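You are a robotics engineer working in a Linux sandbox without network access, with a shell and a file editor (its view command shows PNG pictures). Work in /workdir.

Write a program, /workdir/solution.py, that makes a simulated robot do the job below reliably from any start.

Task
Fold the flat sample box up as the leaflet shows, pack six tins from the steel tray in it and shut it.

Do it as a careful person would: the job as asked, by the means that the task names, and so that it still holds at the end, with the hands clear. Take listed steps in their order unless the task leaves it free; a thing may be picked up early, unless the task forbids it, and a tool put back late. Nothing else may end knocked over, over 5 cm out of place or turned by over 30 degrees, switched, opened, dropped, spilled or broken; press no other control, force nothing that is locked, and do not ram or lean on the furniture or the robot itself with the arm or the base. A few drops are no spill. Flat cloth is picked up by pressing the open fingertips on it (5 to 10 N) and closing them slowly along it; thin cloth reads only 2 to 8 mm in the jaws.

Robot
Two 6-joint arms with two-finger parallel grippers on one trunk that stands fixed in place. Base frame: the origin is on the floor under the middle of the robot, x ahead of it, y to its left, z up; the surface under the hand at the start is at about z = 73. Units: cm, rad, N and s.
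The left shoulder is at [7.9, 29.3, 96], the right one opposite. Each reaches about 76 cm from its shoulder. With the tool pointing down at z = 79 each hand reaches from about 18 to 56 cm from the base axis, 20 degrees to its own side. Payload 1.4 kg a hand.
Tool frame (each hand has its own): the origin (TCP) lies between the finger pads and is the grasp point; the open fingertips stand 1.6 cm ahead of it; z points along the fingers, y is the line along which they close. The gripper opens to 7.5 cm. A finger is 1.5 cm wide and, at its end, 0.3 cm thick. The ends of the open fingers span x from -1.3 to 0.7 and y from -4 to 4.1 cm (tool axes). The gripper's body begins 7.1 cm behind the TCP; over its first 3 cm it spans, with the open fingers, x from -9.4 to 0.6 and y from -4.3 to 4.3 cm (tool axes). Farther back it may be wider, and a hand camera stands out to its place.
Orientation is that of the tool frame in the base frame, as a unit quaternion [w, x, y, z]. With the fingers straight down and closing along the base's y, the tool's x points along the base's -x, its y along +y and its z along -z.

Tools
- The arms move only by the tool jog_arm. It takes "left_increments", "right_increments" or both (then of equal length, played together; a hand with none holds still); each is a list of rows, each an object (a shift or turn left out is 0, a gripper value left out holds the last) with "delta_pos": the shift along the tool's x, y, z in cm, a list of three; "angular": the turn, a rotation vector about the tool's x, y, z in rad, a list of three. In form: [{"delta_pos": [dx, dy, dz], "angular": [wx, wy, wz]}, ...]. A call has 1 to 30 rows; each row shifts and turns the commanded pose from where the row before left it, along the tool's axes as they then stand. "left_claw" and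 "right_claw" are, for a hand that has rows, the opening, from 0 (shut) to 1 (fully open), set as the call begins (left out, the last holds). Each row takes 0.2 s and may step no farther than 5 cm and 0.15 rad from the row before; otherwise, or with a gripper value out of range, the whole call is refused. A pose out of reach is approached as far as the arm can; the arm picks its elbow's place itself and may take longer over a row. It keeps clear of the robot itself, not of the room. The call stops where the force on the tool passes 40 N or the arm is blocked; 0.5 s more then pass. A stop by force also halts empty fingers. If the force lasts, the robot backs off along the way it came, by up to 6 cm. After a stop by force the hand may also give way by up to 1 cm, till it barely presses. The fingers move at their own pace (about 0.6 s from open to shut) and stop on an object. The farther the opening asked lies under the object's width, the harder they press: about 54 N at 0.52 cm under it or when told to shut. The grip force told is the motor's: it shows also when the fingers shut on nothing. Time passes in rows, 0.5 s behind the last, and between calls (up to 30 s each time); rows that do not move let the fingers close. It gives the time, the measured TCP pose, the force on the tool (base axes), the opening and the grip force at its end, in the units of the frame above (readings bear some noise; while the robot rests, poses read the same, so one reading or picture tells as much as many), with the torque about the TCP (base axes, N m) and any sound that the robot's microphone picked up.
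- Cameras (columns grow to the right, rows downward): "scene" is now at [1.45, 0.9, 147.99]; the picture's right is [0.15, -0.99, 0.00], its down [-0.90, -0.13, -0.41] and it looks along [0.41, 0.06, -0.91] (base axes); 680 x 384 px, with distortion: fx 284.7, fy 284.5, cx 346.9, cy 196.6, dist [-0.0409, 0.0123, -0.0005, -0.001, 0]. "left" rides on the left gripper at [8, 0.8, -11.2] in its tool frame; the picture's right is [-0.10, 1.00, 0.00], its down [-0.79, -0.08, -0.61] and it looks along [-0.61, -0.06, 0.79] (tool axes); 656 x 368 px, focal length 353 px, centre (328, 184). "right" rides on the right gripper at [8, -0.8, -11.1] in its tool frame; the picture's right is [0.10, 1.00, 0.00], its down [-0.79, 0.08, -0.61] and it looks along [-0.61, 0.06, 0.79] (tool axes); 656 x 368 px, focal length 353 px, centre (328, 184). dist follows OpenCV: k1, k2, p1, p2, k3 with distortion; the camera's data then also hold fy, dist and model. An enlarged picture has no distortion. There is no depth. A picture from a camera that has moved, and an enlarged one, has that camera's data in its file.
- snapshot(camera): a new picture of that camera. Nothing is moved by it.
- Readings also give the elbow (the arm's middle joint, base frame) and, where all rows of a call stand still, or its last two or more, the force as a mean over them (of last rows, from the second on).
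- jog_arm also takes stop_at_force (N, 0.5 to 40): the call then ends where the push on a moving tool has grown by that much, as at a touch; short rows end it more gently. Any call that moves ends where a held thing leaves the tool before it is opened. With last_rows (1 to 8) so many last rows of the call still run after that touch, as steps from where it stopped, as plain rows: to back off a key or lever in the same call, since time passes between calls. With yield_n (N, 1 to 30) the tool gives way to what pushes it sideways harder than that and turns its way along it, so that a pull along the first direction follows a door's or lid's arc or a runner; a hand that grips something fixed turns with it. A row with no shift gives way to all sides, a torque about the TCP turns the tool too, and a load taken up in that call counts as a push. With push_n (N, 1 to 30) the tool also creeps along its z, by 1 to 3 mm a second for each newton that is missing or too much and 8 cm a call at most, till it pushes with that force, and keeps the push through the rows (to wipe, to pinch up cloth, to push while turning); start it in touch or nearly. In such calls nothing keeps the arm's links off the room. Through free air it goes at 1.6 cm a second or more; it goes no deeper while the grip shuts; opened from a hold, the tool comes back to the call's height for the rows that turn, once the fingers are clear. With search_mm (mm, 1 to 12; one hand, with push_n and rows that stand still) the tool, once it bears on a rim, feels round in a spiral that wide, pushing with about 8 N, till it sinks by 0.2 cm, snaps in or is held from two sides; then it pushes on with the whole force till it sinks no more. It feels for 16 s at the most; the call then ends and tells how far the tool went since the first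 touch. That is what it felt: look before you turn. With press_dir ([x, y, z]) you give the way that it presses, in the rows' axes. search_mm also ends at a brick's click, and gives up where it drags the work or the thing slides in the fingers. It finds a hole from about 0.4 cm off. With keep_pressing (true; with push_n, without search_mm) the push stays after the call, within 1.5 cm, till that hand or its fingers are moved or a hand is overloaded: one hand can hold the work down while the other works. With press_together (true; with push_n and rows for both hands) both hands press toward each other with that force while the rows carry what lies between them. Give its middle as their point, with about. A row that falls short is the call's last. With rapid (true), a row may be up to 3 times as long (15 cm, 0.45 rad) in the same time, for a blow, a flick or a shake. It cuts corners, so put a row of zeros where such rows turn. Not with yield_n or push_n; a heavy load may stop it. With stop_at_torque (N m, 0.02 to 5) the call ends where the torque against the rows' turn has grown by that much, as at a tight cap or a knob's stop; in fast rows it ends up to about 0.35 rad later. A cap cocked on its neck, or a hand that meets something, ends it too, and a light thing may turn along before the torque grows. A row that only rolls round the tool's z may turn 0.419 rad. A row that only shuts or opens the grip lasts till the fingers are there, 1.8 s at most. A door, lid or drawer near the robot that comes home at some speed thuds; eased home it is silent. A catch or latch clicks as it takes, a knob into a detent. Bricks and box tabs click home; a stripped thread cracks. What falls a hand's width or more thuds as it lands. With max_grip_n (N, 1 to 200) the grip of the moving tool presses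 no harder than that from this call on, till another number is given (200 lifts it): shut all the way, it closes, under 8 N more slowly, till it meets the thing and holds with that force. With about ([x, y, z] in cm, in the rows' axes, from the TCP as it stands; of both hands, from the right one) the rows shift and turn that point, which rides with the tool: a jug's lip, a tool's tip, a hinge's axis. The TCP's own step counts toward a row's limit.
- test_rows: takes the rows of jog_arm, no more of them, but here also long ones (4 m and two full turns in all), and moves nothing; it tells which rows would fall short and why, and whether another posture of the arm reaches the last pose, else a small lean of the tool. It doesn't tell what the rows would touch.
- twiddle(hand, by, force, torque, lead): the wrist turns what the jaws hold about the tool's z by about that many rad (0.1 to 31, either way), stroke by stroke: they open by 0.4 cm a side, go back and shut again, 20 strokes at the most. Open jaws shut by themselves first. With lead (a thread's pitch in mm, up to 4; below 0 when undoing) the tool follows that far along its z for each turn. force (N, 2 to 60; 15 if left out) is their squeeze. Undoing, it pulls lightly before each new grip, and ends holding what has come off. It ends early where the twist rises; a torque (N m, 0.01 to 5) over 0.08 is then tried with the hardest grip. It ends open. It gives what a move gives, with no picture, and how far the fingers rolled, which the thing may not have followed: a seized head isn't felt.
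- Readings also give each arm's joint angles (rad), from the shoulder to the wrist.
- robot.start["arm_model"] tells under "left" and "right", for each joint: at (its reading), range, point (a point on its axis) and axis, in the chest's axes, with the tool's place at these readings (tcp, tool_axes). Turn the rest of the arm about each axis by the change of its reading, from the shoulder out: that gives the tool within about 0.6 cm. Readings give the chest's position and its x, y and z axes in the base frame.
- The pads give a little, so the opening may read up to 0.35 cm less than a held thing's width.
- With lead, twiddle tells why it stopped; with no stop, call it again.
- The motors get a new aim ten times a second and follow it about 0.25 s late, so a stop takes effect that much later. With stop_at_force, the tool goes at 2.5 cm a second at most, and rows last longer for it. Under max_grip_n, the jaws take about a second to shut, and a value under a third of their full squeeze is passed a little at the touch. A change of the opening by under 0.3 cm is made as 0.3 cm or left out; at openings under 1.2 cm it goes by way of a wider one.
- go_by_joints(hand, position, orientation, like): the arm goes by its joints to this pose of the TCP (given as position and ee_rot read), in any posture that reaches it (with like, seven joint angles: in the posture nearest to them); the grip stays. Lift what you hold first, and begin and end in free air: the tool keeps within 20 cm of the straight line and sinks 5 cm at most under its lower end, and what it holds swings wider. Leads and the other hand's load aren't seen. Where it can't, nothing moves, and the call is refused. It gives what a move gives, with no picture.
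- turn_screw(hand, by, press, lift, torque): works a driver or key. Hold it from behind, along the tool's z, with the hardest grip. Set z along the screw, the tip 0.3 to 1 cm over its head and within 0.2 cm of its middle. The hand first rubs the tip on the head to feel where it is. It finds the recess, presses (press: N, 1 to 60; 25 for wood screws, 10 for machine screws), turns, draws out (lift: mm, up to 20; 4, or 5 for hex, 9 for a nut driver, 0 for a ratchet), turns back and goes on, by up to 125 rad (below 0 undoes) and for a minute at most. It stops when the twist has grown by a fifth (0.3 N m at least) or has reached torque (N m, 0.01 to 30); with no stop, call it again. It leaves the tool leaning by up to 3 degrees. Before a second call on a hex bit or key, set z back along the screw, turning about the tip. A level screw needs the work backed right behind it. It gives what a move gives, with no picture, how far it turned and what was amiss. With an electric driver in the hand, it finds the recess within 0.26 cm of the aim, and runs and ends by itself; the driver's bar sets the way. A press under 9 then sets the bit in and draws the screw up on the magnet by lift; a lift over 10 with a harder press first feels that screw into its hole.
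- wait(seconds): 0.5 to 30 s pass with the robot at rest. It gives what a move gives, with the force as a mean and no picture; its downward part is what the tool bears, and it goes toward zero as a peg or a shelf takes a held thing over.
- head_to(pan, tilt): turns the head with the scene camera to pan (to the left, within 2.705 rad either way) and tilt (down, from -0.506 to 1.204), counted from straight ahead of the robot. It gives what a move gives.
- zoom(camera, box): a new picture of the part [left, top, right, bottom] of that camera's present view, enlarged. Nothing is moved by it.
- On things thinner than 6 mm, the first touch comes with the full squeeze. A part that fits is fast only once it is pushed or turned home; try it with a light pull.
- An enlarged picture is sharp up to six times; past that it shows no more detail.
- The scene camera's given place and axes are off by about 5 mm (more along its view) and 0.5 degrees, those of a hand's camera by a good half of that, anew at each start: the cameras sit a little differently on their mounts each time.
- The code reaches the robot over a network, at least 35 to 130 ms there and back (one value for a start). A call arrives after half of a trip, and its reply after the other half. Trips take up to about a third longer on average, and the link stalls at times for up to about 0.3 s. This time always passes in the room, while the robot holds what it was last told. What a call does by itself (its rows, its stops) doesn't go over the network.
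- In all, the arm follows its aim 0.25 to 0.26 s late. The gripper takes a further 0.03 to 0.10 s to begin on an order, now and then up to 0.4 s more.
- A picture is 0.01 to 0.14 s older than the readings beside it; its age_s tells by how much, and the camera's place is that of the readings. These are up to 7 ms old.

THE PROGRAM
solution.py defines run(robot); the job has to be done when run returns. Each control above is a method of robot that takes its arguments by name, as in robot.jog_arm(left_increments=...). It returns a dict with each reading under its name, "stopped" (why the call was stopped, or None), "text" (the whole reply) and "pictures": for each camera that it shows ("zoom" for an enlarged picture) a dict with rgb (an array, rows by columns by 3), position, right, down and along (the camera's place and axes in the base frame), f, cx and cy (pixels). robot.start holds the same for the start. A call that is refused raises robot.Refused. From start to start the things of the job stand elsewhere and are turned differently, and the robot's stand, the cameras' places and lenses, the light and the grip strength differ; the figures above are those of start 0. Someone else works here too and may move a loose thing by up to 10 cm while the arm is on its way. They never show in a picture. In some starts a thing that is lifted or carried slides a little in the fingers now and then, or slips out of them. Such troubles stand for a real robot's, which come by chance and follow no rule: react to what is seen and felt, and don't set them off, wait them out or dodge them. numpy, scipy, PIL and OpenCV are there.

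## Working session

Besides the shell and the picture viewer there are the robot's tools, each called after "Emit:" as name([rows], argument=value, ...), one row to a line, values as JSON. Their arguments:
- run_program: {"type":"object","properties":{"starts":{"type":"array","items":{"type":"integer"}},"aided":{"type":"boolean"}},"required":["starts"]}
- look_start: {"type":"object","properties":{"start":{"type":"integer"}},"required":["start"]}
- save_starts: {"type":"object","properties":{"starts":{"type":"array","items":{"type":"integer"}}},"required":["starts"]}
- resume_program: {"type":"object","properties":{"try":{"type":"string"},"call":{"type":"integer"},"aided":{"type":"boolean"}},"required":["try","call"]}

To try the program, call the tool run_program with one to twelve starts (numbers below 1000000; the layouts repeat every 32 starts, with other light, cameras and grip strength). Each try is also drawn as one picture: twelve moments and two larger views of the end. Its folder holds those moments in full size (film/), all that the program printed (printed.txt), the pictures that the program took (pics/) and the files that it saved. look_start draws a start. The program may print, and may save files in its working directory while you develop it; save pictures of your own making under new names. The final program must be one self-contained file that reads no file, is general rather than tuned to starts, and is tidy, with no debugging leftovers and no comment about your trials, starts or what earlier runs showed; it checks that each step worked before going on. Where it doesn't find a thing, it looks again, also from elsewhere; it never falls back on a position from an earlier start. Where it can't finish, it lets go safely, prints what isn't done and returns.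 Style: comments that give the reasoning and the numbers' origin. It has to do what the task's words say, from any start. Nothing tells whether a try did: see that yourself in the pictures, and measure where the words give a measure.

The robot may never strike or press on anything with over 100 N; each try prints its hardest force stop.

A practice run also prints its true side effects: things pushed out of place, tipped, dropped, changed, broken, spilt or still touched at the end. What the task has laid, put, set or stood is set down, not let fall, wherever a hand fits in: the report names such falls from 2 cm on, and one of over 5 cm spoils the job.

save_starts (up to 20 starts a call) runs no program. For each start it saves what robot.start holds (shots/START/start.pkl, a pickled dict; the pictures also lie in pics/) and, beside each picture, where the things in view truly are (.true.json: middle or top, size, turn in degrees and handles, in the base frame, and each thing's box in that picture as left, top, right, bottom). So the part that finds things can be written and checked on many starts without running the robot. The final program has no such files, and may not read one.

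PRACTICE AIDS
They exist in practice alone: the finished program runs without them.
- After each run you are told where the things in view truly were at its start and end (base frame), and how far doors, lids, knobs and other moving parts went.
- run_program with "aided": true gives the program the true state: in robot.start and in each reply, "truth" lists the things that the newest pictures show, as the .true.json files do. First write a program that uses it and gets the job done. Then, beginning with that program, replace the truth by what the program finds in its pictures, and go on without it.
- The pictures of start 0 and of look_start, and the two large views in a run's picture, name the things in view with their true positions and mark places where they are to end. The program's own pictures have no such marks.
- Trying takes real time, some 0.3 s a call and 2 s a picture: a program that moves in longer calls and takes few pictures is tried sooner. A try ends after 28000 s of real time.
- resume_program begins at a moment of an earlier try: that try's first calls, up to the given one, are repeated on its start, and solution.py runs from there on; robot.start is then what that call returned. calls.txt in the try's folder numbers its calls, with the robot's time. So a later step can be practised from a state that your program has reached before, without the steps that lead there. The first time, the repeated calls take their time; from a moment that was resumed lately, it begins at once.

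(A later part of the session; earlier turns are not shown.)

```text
truly, parts that move: flat sample box right back ear turns from 90 (shut) to 0 (open) degrees: 0 at the start, -20.2 to 172 on the way, 89.4 at the end; flat sample box right side turns from 90 (shut) to 0 (open) degrees: 0 at the start, 0 to 146 on the way, 89.4 at the end; flat sample box right lid wing turns from 90 (shut) to 0 (open) degrees: 0 at the start, 0 to 171.6 on the way, 91.9 at the end; flat sample box right front ear turns from 90 (shut) to 0 (open) degrees: -0 at the start, -20 to 159.4 on the way, 89.6 at the end; flat sample box back wall turns from 90 (shut) to 0 (open) degrees: -0 at the start, -1.4 to 90.6 on the way, 87.4 at the end; flat sample box lid turns from 90 (shut) to 0 (open) degrees: -0 at the start, -0.1 to 92.8 on the way, 92.8 at the end; flat sample box front wall turns from 90 (shut) to 0 (open) degrees: -0 at the start, -3.6 to 91.5 on the way, 89.4 at the end; flat sample box wall top turns from 90 (shut) to 0 (open) degrees: -0 at the start, -0.5 to 106.5 on the way, 91.9 at the end
The box is folded, holds six tins and is shut.

start 27: the program ran to its end; ended at 413 s after 248 calls; force stops 0; side effects: none; picture: runs/068_start27/film.png
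truly, at the start (base frame, cm): flat sample box middle [51.1, -23.6, 73.1], turned 152.0 degrees; tin middle [64.8, 7.8, 74.5], turned 13.0 degrees; flat sample box inside top [51.0, -23.8, 73.3], turned 152.0 degrees; tin middle [54.1, 8.8, 74.5], turned 36.0 degrees; tin middle [55.0, 19.5, 74.5], turned 105.0 degrees; tin middle [58.9, 3.0, 74.5], turned -10.0 degrees; tin middle [59.9, 13.7, 74.5], turned 59.0 degrees; tin middle [49.2, 14.6, 74.5], turned 82.0 degrees; flat sample box right side middle [40.4, -18.0, 73.1], turned to 0.0 degrees (shut 90.0, open 0.0); flat sample box right back ear middle [35.7, -26.9, 73.1], turned to 0.0 degrees (shut 90.0, open 0.0); flat sample box right front ear middle [45.2, -8.9, 73.1], turned to -0.0 degrees (shut 90.0, open 0.0); flat sample box right lid wing middle [31.9, -36.2, 73.1], turned to 0.0 degrees (shut 90.0, open 0.0); flat sample box back wall middle [46.4, -32.6, 73.1], turned to -0.0 degrees (shut 90.0, open 0.0); flat sample box front wall middle [55.8, -14.7, 73.1], turned to -0.0 degrees (shut 90.0, open 0.0); steel tray middle [57.0, 11.2, 73.6], turned 40.0 degrees; flat sample box wall top middle [57.1, -12.2, 73.1], turned to -0.0 degrees (shut 90.0, open 0.0)
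truly, at the end (base frame, cm): flat sample box middle [40.8, -21.5, 73.2], turned -175.0 degrees; tin middle [64.8, 7.8, 74.5], turned 13.0 degrees; flat sample box inside top [40.8, -21.6, 73.3], turned -175.0 degrees; tin middle [54.1, 8.8, 74.5], turned 36.0 degrees; tin middle [55.0, 19.5, 74.5], turned 105.0 degrees; tin middle [58.9, 3.0, 74.5], turned -10.0 degrees; tin middle [59.9, 13.7, 74.5], turned 59.0 degrees; tin middle [49.2, 14.6, 74.5], turned 82.0 degrees; flat sample box right lid wing middle [31.6, -42.4, 73.1], turned to -0.0 degrees (shut 90.0, open 0.0); flat sample box right back ear middle [33.4, -29.7, 76.5], turned to 84.8 degrees (shut 90.0, open 0.0); flat sample box lid middle [42.6, -41.1, 73.1], turned to 0.1 degrees (shut 90.0, open 0.0); flat sample box lid flap middle [43.4, -50.2, 73.2], turned to 0.0 degrees (shut 90.0, open 0.0); flat sample box back wall middle [41.7, -31.5, 73.2], turned to -0.1 degrees (shut 90.0, open 0.0); flat sample box right side middle [30.2, -22.4, 75.4], turned to 66.7 degrees (shut 90.0, open 0.0); flat sample box left back ear middle [48.9, -28.5, 76.0], turned to 81.3 degrees (shut 90.0, open 0.0); flat sample box left lid wing middle [53.6, -40.4, 73.2], turned to 0.1 degrees (shut 90.0, open 0.0)
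truly, parts that move: flat sample box right side turns from 90 (shut) to 0 (open) degrees: 0 at the start, 0 to 147.4 on the way, 66.7 at the end; flat sample box right back ear turns from 90 (shut) to 0 (open) degrees: 0 at the start, -24.3 to 157.5 on the way, 84.8 at the end; flat sample box right front ear turns from 90 (shut) to 0 (open) degrees: -0 at the start, -24.1 to -0 on the way, -8.4 at the end; flat sample box right lid wing turns from 90 (shut) to 0 (open) degrees: 0 at the start, 0 to 0 on the way, -0 at the end; flat sample box back wall turns from 90 (shut) to 0 (open) degrees: -0 at the start, -1.2 to 0.5 on the way, -0.1 at the end; flat sample box front wall turns from 90 (shut) to 0 (open) degrees: -0 at the start, -2.4 to 1.3 on the way, 0.1 at the end; flat sample box wall top turns from 90 (shut) to 0 (open) degrees: -0 at the start, -0.4 to 2 on the way, 0.2 at the end; flat sample box lid flap turns from 90 (shut) to 0 (open) degrees: 0 at the start, 0 to 0 on the way, 0 at the end
While folding the near back ear in: a pose was out of reach.
While folding the far front ear in: the hands can't reach the box for this.
While folding the far front ear in: the hands can't reach the box for this.
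While folding the far front ear in: the hands can't reach the box for this.
While folding the far front ear in: the hands can't reach the box for this.
While folding the far front ear in: the hands can't reach the box for this.
Failed at folding the far front ear in. Not done: folding the far front ear in; folding the near front ear in; doubling the front wall; folding the far wing in; folding the near wing in; folding the flap in; pressing the far back ear home; pressing the near back ear home; packing the tins; shutting the lid.

start 11: the program ran to its end; ended at 1397 s after 904 calls; force stops 1, the hardest at 40 N; side effects: none; picture: runs/068_start11/film.png
truly, at the start (base frame, cm): flat sample box middle [33.4, -8.3, 73.1], turned -167.0 degrees; tin middle [25.6, 28.1, 74.5], turned 103.0 degrees; flat sample box inside top [33.5, -8.5, 73.3], turned -167.0 degrees; tin middle [29.3, 34.7, 74.5], turned 126.0 degrees; tin middle [35.9, 31.0, 74.5], turned 80.0 degrees; tin middle [42.6, 27.3, 74.5], turned 34.0 degrees; tin middle [38.9, 20.7, 74.5], turned 11.0 degrees; tin middle [32.3, 24.4, 74.5], turned 57.0 degrees; flat sample box front wall middle [31.1, 1.6, 73.1], turned to -0.0 degrees (shut 90.0, open 0.0); flat sample box wall top middle [30.5, 4.3, 73.1], turned to -0.0 degrees (shut 90.0, open 0.0); flat sample box inner wall middle [29.8, 6.9, 73.1], turned to 0.0 degrees (shut 90.0, open 0.0); flat sample box right front ear middle [19.3, -1.1, 73.1], turned to -0.0 degrees (shut 90.0, open 0.0); flat sample box right side middle [21.7, -11.1, 73.1], turned to 0.0 degrees (shut 90.0, open 0.0); flat sample box left front ear middle [42.9, 4.5, 73.1], turned to -0.0 degrees (shut 90.0, open 0.0); steel tray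 middle [34.1, 27.7, 73.6], turned 61.0 degrees; flat sample box left side middle [45.2, -5.5, 73.1], turned to 0.0 degrees (shut 90.0, open 0.0)
truly, at the end (base frame, cm): flat sample box middle [41.5, -20.7, 73.1], turned 179.0 degrees; tin middle [46.3, -23.6, 74.4], turned -42.0 degrees; flat sample box inside top [41.5, -20.9, 73.3], turned 179.0 degrees; tin middle [35.8, -24.0, 74.4], turned 4.0 degrees; tin middle [40.7, -24.2, 74.4], turned 22.0 degrees; tin middle [47.0, -17.8, 74.4], turned 3.0 degrees; tin middle [41.7, -18.7, 74.4], turned 113.0 degrees; tin middle [35.8, -18.1, 74.4], turned 57.0 degrees; steel tray middle [34.1, 27.7, 73.6], turned 61.0 degrees; flat sample box right back ear middle [34.5, -28.0, 75.6], turned to 89.6 degrees (shut 90.0, open 0.0); flat sample box back wall middle [41.4, -28.4, 75.6], turned to 90.0 degrees (shut 90.0, open 0.0); flat sample box lid middle [41.5, -21.2, 78.0], turned to 90.6 degrees (shut 90.0, open 0.0); flat sample box right lid wing middle [32.4, -20.8, 76.1], turned to 94.1 degrees (shut 90.0, open 0.0); flat sample box right side middle [31.8, -20.6, 75.6], turned to 89.2 degrees (shut 90.0, open 0.0); flat sample box left lid wing middle [50.5, -21.0, 76.1], turned to 95.1 degrees (shut 90.0, open 0.0); flat sample box left side middle [51.2, -20.8, 75.6], turned to 89.2 degrees (shut 90.0, open 0.0)
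truly, parts that move: flat sample box front wall turns from 90 (shut) to 0 (open) degrees: -0 at the start, -2.7 to 91.4 on the way, 89.4 at the end; flat sample box wall top turns from 90 (shut) to 0 (open) degrees: -0 at the start, -0.4 to 101.5 on the way, 89.9 at the end; flat sample box inner wall turns from 90 (shut) to 0 (open) degrees: 0 at the start, 0 to 106.8 on the way, 89.3 at the end; flat sample box right front ear turns from 90 (shut) to 0 (open) degrees: -0 at the start, -21.9 to 158.3 on the way, 89.6 at the end; flat sample box right side turns from 90 (shut) to 0 (open) degrees: 0 at the start, 0 to 146.6 on the way, 89.2 at the end; flat sample box left front ear turns from 90 (shut) to 0 (open) degrees: -0 at the start, -24.6 to 150.3 on the way, 89.6 at the end; flat sample box left side turns from 90 (shut) to 0 (open) degrees: 0 at the start, 0 to 147.6 on the way, 89.2 at the end; flat sample box lid flap turns from 90 (shut) to 0 (open) degrees: 0 at the start, 0 to 110.9 on the way, 89.6 at the end
While raising the near side: stopped in row 1 (right hand): the force on the tool passed its limit at 40 N (the readings are from after the stop); the commanded pose is now the measured one.
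While packing the tins: a tin is not where it was.
While shutting the lid: no clear way for the right hand.
While shutting the lid: no clear way for the right hand.
While shutting the lid: no clear way for the right hand.
The box is folded, holds six tins and is shut.

start 21: the program ran to its end; ended at 1363 s after 904 calls; force stops 3, the hardest at 40 N; side effects: none; picture: runs/068_start21/film.png
truly, at the start (base frame, cm): flat sample box middle [35.1, -16.9, 73.1], turned 158.0 degrees; tin middle [26.7, 20.3, 74.5], turned -149.0 degrees; flat sample box inside top [35.0, -17.1, 73.3], turned 158.0 degrees; tin middle [41.7, 17.8, 74.5], turned -57.0 degrees; tin middle [33.0, 11.6, 74.5], turned -80.0 degrees; tin middle [40.5, 10.3, 74.5], turned -34.0 degrees; tin middle [34.2, 19.1, 74.5], turned -103.0 degrees; tin middle [25.5, 12.8, 74.5], turned -126.0 degrees; steel tray middle [33.6, 15.3, 73.6], turned -99.0 degrees; flat sample box right front ear middle [27.8, -2.9, 73.1], turned to -0.0 degrees (shut 90.0, open 0.0); flat sample box right side middle [23.9, -12.3, 73.1], turned to 0.0 degrees (shut 90.0, open 0.0); flat sample box front wall middle [39.0, -7.6, 73.1], turned to -0.0 degrees (shut 90.0, open 0.0); flat sample box wall top middle [40.0, -5.0, 73.1], turned to -0.0 degrees (shut 90.0, open 0.0); flat sample box inner wall middle [41.1, -2.5, 73.1], turned to -0.0 degrees (shut 90.0, open 0.0); flat sample box right back ear middle [20.1, -21.7, 73.1], turned to 0.0 degrees (shut 90.0, open 0.0); flat sample box back wall middle [31.3, -26.3, 73.1], turned to -0.0 degrees (shut 90.0, open 0.0)
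truly, at the end (base frame, cm): flat sample box middle [39.7, -19.3, 73.1], turned -178.0 degrees; tin middle [34.6, -23.3, 74.4], turned 30.0 degrees; flat sample box inside top [39.8, -19.5, 73.3], turned -178.0 degrees; tin middle [45.3, -23.1, 74.4], turned -53.0 degrees; tin middle [39.6, -23.1, 74.4], turned 139.0 degrees; tin middle [40.1, -18.1, 74.4], turned -35.0 degrees; tin middle [45.4, -17.3, 74.4], turned -79.0 degrees; tin middle [34.1, -17.3, 74.4], turned 22.0 degrees; flat sample box lid flap middle [40.4, -43.6, 85.4], turned to 45.3 degrees (shut 90.0, open 0.0); flat sample box right lid wing middle [31.2, -36.7, 81.4], turned to 95.8 degrees (shut 90.0, open 0.0); flat sample box lid middle [40.3, -37.2, 79.6], turned to -0.8 degrees (shut 90.0, open 0.0); flat sample box left lid wing middle [49.3, -36.2, 81.4], turned to 92.7 degrees (shut 90.0, open 0.0); flat sample box right back ear middle [33.0, -26.8, 75.6], turned to 91.2 degrees (shut 90.0, open 0.0); flat sample box back wall middle [40.0, -29.0, 74.5], turned to 33.0 degrees (shut 90.0, open 0.0); steel tray middle [33.6, 15.3, 73.6], turned -99.0 degrees; flat sample box left back ear middle [46.9, -26.4, 75.6], turned to 91.3 degrees (shut 90.0, open 0.0)
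truly, parts that move: flat sample box right front ear turns from 90 (shut) to 0 (open) degrees: -0 at the start, -17.9 to 161 on the way, 89.6 at the end; flat sample box right side turns from 90 (shut) to 0 (open) degrees: 0 at the start, 0 to 145.3 on the way, 89.6 at the end; flat sample box front wall turns from 90 (shut) to 0 (open) degrees: -0 at the start, -2.7 to 91.5 on the way, 89.4 at the end; flat sample box wall top turns from 90 (shut) to 0 (open) degrees: -0 at the start, -0.5 to 97.8 on the way, 92 at the end; flat sample box inner wall turns from 90 (shut) to 0 (open) degrees: -0 at the start, -0 to 110.5 on the way, 87.1 at the end; flat sample box right back ear turns from 90 (shut) to 0 (open) degrees: 0 at the start, -18.1 to 172 on the way, 91.2 at the end; flat sample box back wall turns from 90 (shut) to 0 (open) degrees: -0 at the start, -2.3 to 90.6 on the way, 33 at the end; flat sample box lid flap turns from 90 (shut) to 0 (open) degrees: 0 at the start, 0 to 109 on the way, 45.3 at the end
While raising the near side: stopped in row 2 (right hand): the force on the tool passed its limit at 40 N (the readings are from after the stop); the commanded pose is now the measured one.
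While raising the far side: stopped in row 2 (right hand): the force on the tool passed its limit at 40 N (the readings are from after the stop); the commanded pose is now the measured one.
While folding the far wing in: stopped in row 2 (right hand): the force on the tool passed its limit at 40 N (the readings are from after the stop); the commanded pose is now the measured one.
While packing the tins: a tin is not where it was.
While shutting the lid: no clear way for the right hand.
While shutting the lid: no clear way for the right hand.
While shutting the lid: no clear way for the right hand.
While shutting the lid: no clear way for the right hand.
While shutting the lid: no clear way for the right hand.
While shutting the lid: no clear way for the right hand.
While shutting the lid: no clear way for the right hand.
While shutting the lid: no clear way for the right hand.
Failed at shutting the lid. Not done: shutting the lid.

start 16: the program ran to its end; ended at 1572 s after 1015 calls; force stops 2, the hardest at 40 N; side effects: none; picture: runs/068_start16/film.png
truly, at the start (base frame, cm): flat sample box middle [36.9, -8.8, 73.1], turned 172.0 degrees; tin middle [48.2, 33.6, 74.5], turned -41.0 degrees; flat sample box inside top [36.9, -9.0, 73.3], turned 172.0 degrees; tin middle [40.6, 32.7, 74.5], turned -87.0 degrees; tin middle [49.1, 26.1, 74.5], turned -18.0 degrees; tin middle [34.0, 24.2, 74.5], turned -110.0 degrees; tin middle [33.1, 31.7, 74.5], turned -133.0 degrees; tin middle [41.6, 25.1, 74.5], turned -64.0 degrees; flat sample box right front ear middle [26.4, 3.0, 73.1], turned to -0.0 degrees (shut 90.0, open 0.0); flat sample box right side middle [25.0, -7.1, 73.1], turned to 0.0 degrees (shut 90.0, open 0.0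); flat sample box front wall middle [38.4, 1.2, 73.1], turned to -0.0 degrees (shut 90.0, open 0.0); flat sample box wall top middle [38.8, 3.9, 73.1], turned to -0.0 degrees (shut 90.0, open 0.0); flat sample box inner wall middle [39.2, 6.6, 73.1], turned to -0.0 degrees (shut 90.0, open 0.0); flat sample box right back ear middle [23.5, -17.1, 73.1], turned to 0.0 degrees (shut 90.0, open 0.0); flat sample box back wall middle [35.5, -18.9, 73.1], turned to -0.0 degrees (shut 90.0, open 0.0); flat sample box left front ear middle [50.4, -0.4, 73.1], turned to -0.0 degrees (shut 90.0, open 0.0)
truly, at the end (base frame, cm): flat sample box middle [39.0, -20.5, 73.1], turned 180.0 degrees; tin middle [43.9, -23.6, 74.4], turned -28.0 degrees; flat sample box inside top [39.0, -20.6, 73.3], turned 180.0 degrees; tin middle [38.3, -24.3, 74.4], turned -69.0 degrees; tin middle [33.1, -24.1, 74.4], turned -86.0 degrees; tin middle [44.1, -17.9, 74.4], turned -70.0 degrees; tin middle [39.3, -18.9, 74.4], turned -163.0 degrees; tin middle [33.5, -18.2, 74.4], turned -97.0 degrees; flat sample box lid flap middle [38.8, -44.4, 85.8], turned to 48.1 degrees (shut 90.0, open 0.0); flat sample box right lid wing middle [29.8, -37.3, 81.6], turned to 94.7 degrees (shut 90.0, open 0.0); flat sample box lid middle [38.8, -38.1, 79.9], turned to -0.7 degrees (shut 90.0, open 0.0); flat sample box left lid wing middle [47.9, -37.4, 81.6], turned to 93.1 degrees (shut 90.0, open 0.0); steel tray middle [41.1, 28.9, 73.6], turned -83.0 degrees; flat sample box right back ear middle [32.0, -27.7, 75.6], turned to 90.9 degrees (shut 90.0, open 0.0); flat sample box back wall middle [38.9, -30.2, 74.5], turned to 34.3 degrees (shut 90.0, open 0.0); flat sample box left back ear middle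 [45.8, -27.8, 75.6], turned to 91.6 degrees (shut 90.0, open 0.0)
truly, parts that move: flat sample box right front ear turns from 90 (shut) to 0 (open) degrees: -0 at the start, -23.8 to 157.4 on the way, 89.6 at the end; flat sample box right side turns from 90 (shut) to 0 (open) degrees: 0 at the start, 0 to 147.4 on the way, 89.8 at the end; flat sample box front wall turns from 90 (shut) to 0 (open) degrees: -0 at the start, -7.9 to 108.4 on the way, 89.4 at the end; flat sample box wall top turns from 90 (shut) to 0 (open) degrees: -0 at the start, -0.5 to 110 on the way, 93.9 at the end; flat sample box inner wall turns from 90 (shut) to 0 (open) degrees: -0 at the start, -0 to 111.7 on the way, 85.3 at the end; flat sample box right back ear turns from 90 (shut) to 0 (open) degrees: 0 at the start, -24 to 172 on the way, 90.9 at the end; flat sample box back wall turns from 90 (shut) to 0 (open) degrees: -0 at the start, -1.3 to 90.6 on the way, 34.3 at the end; flat sample box left front ear turns from 90 (shut) to 0 (open) degrees: -0 at the start, -25.4 to 154.3 on the way, 89.6 at the end
While raising the near side: stopped in row 2 (right hand): the force on the tool passed its limit at 40 N (the readings are from after the stop); the commanded pose is now the measured one.
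While raising the near side: stopped in row 1 (right hand): the force on the tool passed its limit at 40 N (the readings are from after the stop); the commanded pose is now the measured one.
While folding the far back ear in: the hands can't reach the box for this.
While folding the far back ear in: the hands can't reach the box for this.
While doubling the front wall: the ears block the inner wall.
While shutting the lid: no clear way for the right hand.
While shutting the lid: no clear way for the right hand.
While shutting the lid: no clear way for the right hand.
While shutting the lid: no clear way for the right hand.
While shutting the lid: no clear way for the right hand.
While shutting the lid: no clear way for the right hand.
While shutting the lid: no clear way for the right hand.
While shutting the lid: no clear way for the right hand.
Failed at shutting the lid. Not done: shutting the lid.
```

```bash
cd /workdir; ls; ls dev dev/src; wc -l dev/src/*.py; ls -d */ | head; ls runs 2>/dev/null | tail -15
```

```text
dev
pics
runs
shots
solution.py
start0
dev:
an1.py
an2.py
an3.py
cyc.py
e1.py
e10.py
e11.py
e12.py
e13.py
e14.py
e15.py
e16.py
e17.py
e18.py
e19.py
e2.py
e20.py
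e3.py
e4.py
e5.py
e6.py
e7.py
e8.py
e9.py
ed.py
edge.py
f.sh
fake.py
fitc.py
fitk.py
g.sh
h.sh
kin.py
l.sh
lab.py
lab2.py
lib0.py
lib1.py
load.py
map.py
mk.sh
mont.py
off.py
old_wings.txt
ov.py
p.sh
pinch.py
plan1.py
plan10.py
plan2.py
plan3.py
plan4.py
plan5.py
plan6.py
plan7.py
plan8.py
plan9.py
reach.py
rect.py
replay.py
res.py
resume.py
rp.py
selfc.py
selfc2.py
selfc3.py
settle.py
spy.py
src
src_bak_054
src_bak_065
src_bak_066
src_bak_068
src_bak_pre_eyes
standing.pkl
stop.py
summ.py
t.py
tabs.py
tins.py
top.py
tops.py
why.py
x1.py

dev/src:
a_geom.py
b_card.py
c_view.py
d_arm.py
e_world.py
e_yfind.py
e_zroom.py
f_rig.py
g_eyes.py
h_skills.py
i_tins.py
j_job.py
    63 dev/src/a_geom.py
   117 dev/src/b_card.py
   144 dev/src/c_view.py
   106 dev/src/d_arm.py
   240 dev/src/e_world.py
   117 dev/src/e_yfind.py
   177 dev/src/e_zroom.py
   252 dev/src/f_rig.py
   212 dev/src/g_eyes.py
   702 dev/src/h_skills.py
   195 dev/src/i_tins.py
   222 dev/src/j_job.py
  2547 total
dev/
pics/
runs/
shots/
start0/
066_start7
066_start8
067_start27
068_start11
068_start16
068_start17
068_start18
068_start21
068_start22
068_start24
068_start25
068_start26
068_start27
068_start29
068_start31
```

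```bash
cd /workdir; cat dev/src/j_job.py; cat dev/g.sh dev/f.sh dev/h.sh
```

```text
# ---------------------------------------------------------------- the job
class Unfinished(Exception):
    """A step could not be done, so those after it can't be either."""


LOCKED = {"front": 89.5, "rim": 85, "inner": 94.5, **SQUARE}  # the double wall holds the front ears, and they the sides
DOUBLED = {"front": 90, "rim": 74, "inner": 105, **SQUARE}  # but with its tabs still on the floor
SPRUNG = {"front": 51, "rim": 45, "inner": 66}  # open again from there
EAR_TOP = 165  # from there an ear springs back to about 80 degrees
SHUT = {"back": 88, "lid": 93, "flap": 87}  # the lid's top then lies level on the walls


class Job(Packer):
    def __init__(self, robot):
        super().__init__(robot)
        self.relief = dict.fromkeys(PINCHED, 0)  # N by which a fold is to press less, where it has overloaded the arm
        self.least_lift = 14.5  # degrees of the front wall's end, for fingertips to go under it
        self.top_bent = self.squeezed = self.pressed_home = self.lid_lifted = False

    def pursue(self, what, attempt, measure, wanted, least, tries):
        """Attempt a step till the measure of it is as wanted. The least will do, if one more attempt doesn't better it."""
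        spare, self.setbacks = 1, 0
        for _ in range(tries):
            if measure() >= wanted or measure() >= least and not spare:
                return
            try:
                enough = measure() >= least
                self.whim = self.random.normal(0, 0.25 * np.clip(self.setbacks - 1, 0, 2), 6)
                attempt()
                spare, self.setbacks = spare - enough, 0
            except Trouble as trouble:
                print(f"While {what}: {trouble}.")
                self.setbacks += 1
                self.recover()
        if measure() < least:
            raise Unfinished(what)

    def recover(self):
        """Let go of everything and look afresh."""
        for _ in range(3):
            with suppress(Trouble):
                self.let_go()
                for hand in list(self.carrying):
                    self.put_down(hand)
                return self.survey()
        raise Unfinished("finding the box")

    def begin(self):
        self.play({hand: [self.command(hand, PARKED[hand])] for hand in HANDS}, 20)
        self.survey()

    def fold_in_jaws(self, name):
        parts = ("rim", "inner") if name == "rim" else (name,)
        plan = self.arrange(lambda box: self.plan_pinch(box, name, self.angle(*parts)))
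        top = plan.top
        if name == "rim":  # two creases in a row spring back twice as far
            self.expect({"rim": 0.75 * rest_after(top - YIELD), "inner": 0.25 * rest_after(top - YIELD)})
        elif name in SIDES and top > 130:  # pressed home, which bends its ears back a little
            self.expect({name: 82, f"{name} front ear": -8, f"{name} back ear": -8})
        else:
            self.expect({name: rest_after(top)})
        try:
            self.pinch(plan, self.relief[name])
        except Overload:
            self.relief[name] = min(self.relief[name] + 3, 6)
            raise
        self.look(plan.hand)

    def raise_side(self, name):
        # A side stands after three goes, from these angles; the box is first put where all can be reached.
        if self.angle(name) < FLAT:
            for _ in range(2):
                if not self.shift_box(lambda box: all(self.plan_pinch(box, name, rest) for rest in (0, 17, 36)), settle=True):
                    break
        self.fold_in_jaws(name)

    def fold_ear(self, name):
        turn, place = self.arrange(lambda box: self.plan_ear(box, name, EAR_TOP))
        self.hold(OTHER[turn.hand], place, 18)
        self.expect({name: rest_after(EAR_TOP) - 10, NET[name].parent: 84})
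        self.turn(turn)
        self.look(turn.hand)

    def front_progress(self):
        """0: the front wall is flat; 1: its end is lifted; 2: it leans; 3: its top is bent over; 4: it is doubled;
        5: its tabs have clicked; 6: they are pressed home."""
        front, bend = self.angle("front"), self.angle("rim", "inner")
        if front > 80 and bend > 160:
            return 4 if self.clicks < 2 else 5 + self.pressed_home
        if front > 20 and self.top_bent:
            return 3
        return 2 if front > 28 else 1 if bend > self.least_lift else 0

    def scoop_front(self):
        push, place = self.arrange(self.plan_scoop)
        self.hold(OTHER[push.hand], place, 22)
        self.expect({"front": 42, "rim": self.angle("rim") + 3, "inner": self.angle("inner") + 2})
        poses = self.push(push)
        self.move(push.hand, [*poses[-2:], shifted(poses[-1], 3 * Z + self.world.box()[:3, 1])])
        self.look(push.hand)
        if self.angle("front") < 15:  # the fingertips have missed the gap
            self.least_lift = min(self.angle("rim", "inner") + 2, 21)

    def bend_front(self):
        turn = self.arrange(lambda box: self.plan_bend(box, 119))
        self.unhold(OTHER[turn.hand])
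        bent = front_shape(42, 57)
        self.expect(bent)
        self.turn(turn, 200)
        # From above, a bend looks much like a steeper wall. That the grip held to the end tells more.
        self.shapes, self.top_bent = [bent], True
        self.look(turn.hand)

    def roll_front(self):
        push, place = self.arrange(self.plan_roll)
        self.hold(OTHER[push.hand], place, 22)
        self.shapes, self.clicks, self.squeezed = [DOUBLED, SPRUNG, front_shape(50, 85), {}], 0, False
        self.roll(push)
        self.look_at_front(push.hand)

    def look_at_front(self, hand):
        """Once both tabs have clicked, the wall's shape is known better than a picture tells it."""
        if self.clicks >= 2:
            self.world, self.shapes = self.world.locking(LOCKED), [{}]
        self.look(hand)

    def seat_tabs(self):
        """A squeeze brings the tabs over their slots and a press sends them down, so these take turns."""
        self.squeezed = not self.squeezed
        if not self.squeezed:
            return self.press_tabs()
        plan = self.arrange(self.plan_squeeze)
        self.shapes = [DOUBLED, SPRUNG]
        self.squeeze(plan)
        self.look_at_front(plan.hand)

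    def press_tabs(self):
        hand, place = self.arrange(lambda box: self.plan_press(box, np.array([[0, 7.25, WALL_HEIGHT + 0.1]]), DOUBLE_WALL))
        self.shapes = [DOUBLED, SPRUNG] if self.clicks < 2 else [{}]
        self.press(hand, place, (10, 18, 26, 31))
        self.pressed_home = self.clicks >= 2
        self.look_at_front(hand)

    def double_front(self):
        (lambda: self.fold_in_jaws("rim"), self.scoop_front, self.bend_front, self.roll_front, self.seat_tabs, self.press_tabs)[self.front_progress()]()

    def flatten_ear(self, name):
        push, place = self.arrange(lambda box: self.plan_flatten(box, name))
        self.hold(OTHER[push.hand], place, 14)
        self.expect({name: 93})
        poses = self.push(push)
        self.move(push.hand, [*poses[-3:], shifted(poses[-1], 5 * Z)], speed=8)
        self.look(push.hand)

    def lid_progress(self):
        """0: the back wall lies flat; 1: it leans; 2: the lid is ajar with its flap inside; 3: it is shut."""
        slope = self.angle("back", "lid")
        if self.angle("flap") > 70 and slope > 160:
            return 3 if slope > 175 else 2
        return int(self.angle("back") > (25 if self.lid_lifted else 32))  # where closing has failed, it is lifted again

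    def lift_lid(self):
        turn, place = self.arrange(self.plan_lift)
        self.hold(OTHER[turn.hand], place, 20)
        self.expect({"back": 37, "lid": 0, "flap": self.angle("flap")})
        self.turn(turn)
        self.lid_lifted = True

    def close_lid(self):
        self.lid_lifted = False
        push, place, tuck = self.arrange(self.plan_close)
        self.hold(tuck.hand, place, 16)
        # Short of shut, the lid either hangs by its wings with the flap in or out, or springs back with the back wall.
        flap, now = self.angle("flap"), {name: self.angle(name) for name in SHUT}
        self.shapes = [SHUT, *({"back": 87, "lid": lid, "flap": bent} for lid in (86, 75, 60) for bent in (85, flap)),
                       *({"back": 47, "lid": lid, "flap": flap} for lid in (8, 21, 34, 48)), now]
        self.close(push, tuck)

    def press_lid(self):
        points = apply(self.folded(np.eye(4))["lid"], [[u, FLAP_V + 2, 0] for u in (0, 3, -3)])
        hand, place = self.arrange(lambda box: self.plan_press(box, points, ("lid", "flap")))
        self.expect(SHUT)
        self.press(hand, place, (10, 14))

    def shut_lid(self):
        (self.lift_lid, self.close_lid, self.press_lid)[self.lid_progress()]()
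        self.survey()

    def steps(self):
        """The job in the leaflet's order: what is being done, the attempt, its measure, the wanted and least measure, the tries."""
        def by_angle(what, attempt, name, *rest):
            return what, lambda: attempt(name), lambda: self.angle(name), *rest

        ears = [f"{side} {end} ear" for end in ("back", "front") for side in ("far", "near")]
        return [("finding the box", self.begin, lambda: bool(self.first_sight), 1, 1, 2),
                *(by_angle(f"raising the {name} side", self.raise_side, name, 76, 66, 16) for name in SIDES),
                *(by_angle(f"folding the {name} in", self.fold_ear, name, 66, 58, 5) for name in ears),
                ("doubling the front wall", self.double_front, self.front_progress, 6, 6, 22),
                # Wings and flap can only be creased against the table, so before the back wall rises.
                *(by_angle(f"folding the {name} in", self.fold_in_jaws, name, 86, 80, 10) for name in ("far wing", "near wing")),
                by_angle("folding the flap in", self.fold_in_jaws, "flap", 42, 36, 8),
                *(by_angle(f"pressing the {name} home", self.flatten_ear, name, 87, 80, 4) for name in ears[:2]),
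                ("packing the tins", self.pack, lambda: len(self.room.packed), TIN_COUNT, TIN_COUNT, 14),
                ("shutting the lid", self.shut_lid, self.lid_progress, 3, 3, 9)]


def run(robot):
    job = Job(robot)
    steps = job.steps()
    try:
        while steps:
            job.pursue(*steps[0])
            steps.pop(0)
        print("The box is folded, holds six tins and is shut.")
    except Unfinished as step:
        print(f"Failed at {step}. Not done: " + "; ".join(what for what, *_ in steps) + ".")
        job.let_go()
    for hand in HANDS:
        with suppress(Trouble):
            job.park(hand)
#!/bin/bash
# dev/g.sh RUN [from] [to] [regex]
d=/workdir/runs/$1; [ -d $d ] || d=$(ls -d /workdir/runs/$1* | tail -1); awk -v a=${2:-0} -v b=${3:-99999} '$1>=a&&$1<=b' $d/log.txt | grep -E "${4:-PLAN|LOOK|SURVEY|UNSURE|TEXT|TROUBLE|CAL|BAD|TINS|END}" | cut -c1-${W:-220}
#!/bin/bash
# dev/f.sh RUN regexOfStep [nth-from-last] : lines of steps matching
W=500 /workdir/dev/g.sh $1 ${2:-0} ${3:-9999} "${4:-.}" | sed -E 's/ (far|near)(B|W)=[-0-9\/]*//g; s/ M [-0-9.,]*//; s/ tip / /; s/\(the readings.*//; s/; the commanded.*//' | cut -c1-${C:-150}
#!/bin/bash
# dev/h.sh RUN stepRegex [regex] : from the first such step on; D = angles to drop
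n=$(grep -E "STEP $2" /workdir/runs/$1/log.txt | head -1 | cut -d' ' -f1)
W=600 /workdir/dev/g.sh $1 $n ${TO:-9999} "${3:-.}" | sed -E "s/ (${D:-(far|near)(B|W|F)?|front|rim|inner})=[-0-9\/]*//g; s/ M [-0-9.,]*//; s/ tip / /; s/\(the readings.*//; s/; the commanded.*//" | cut -c1-${C:-170}
```

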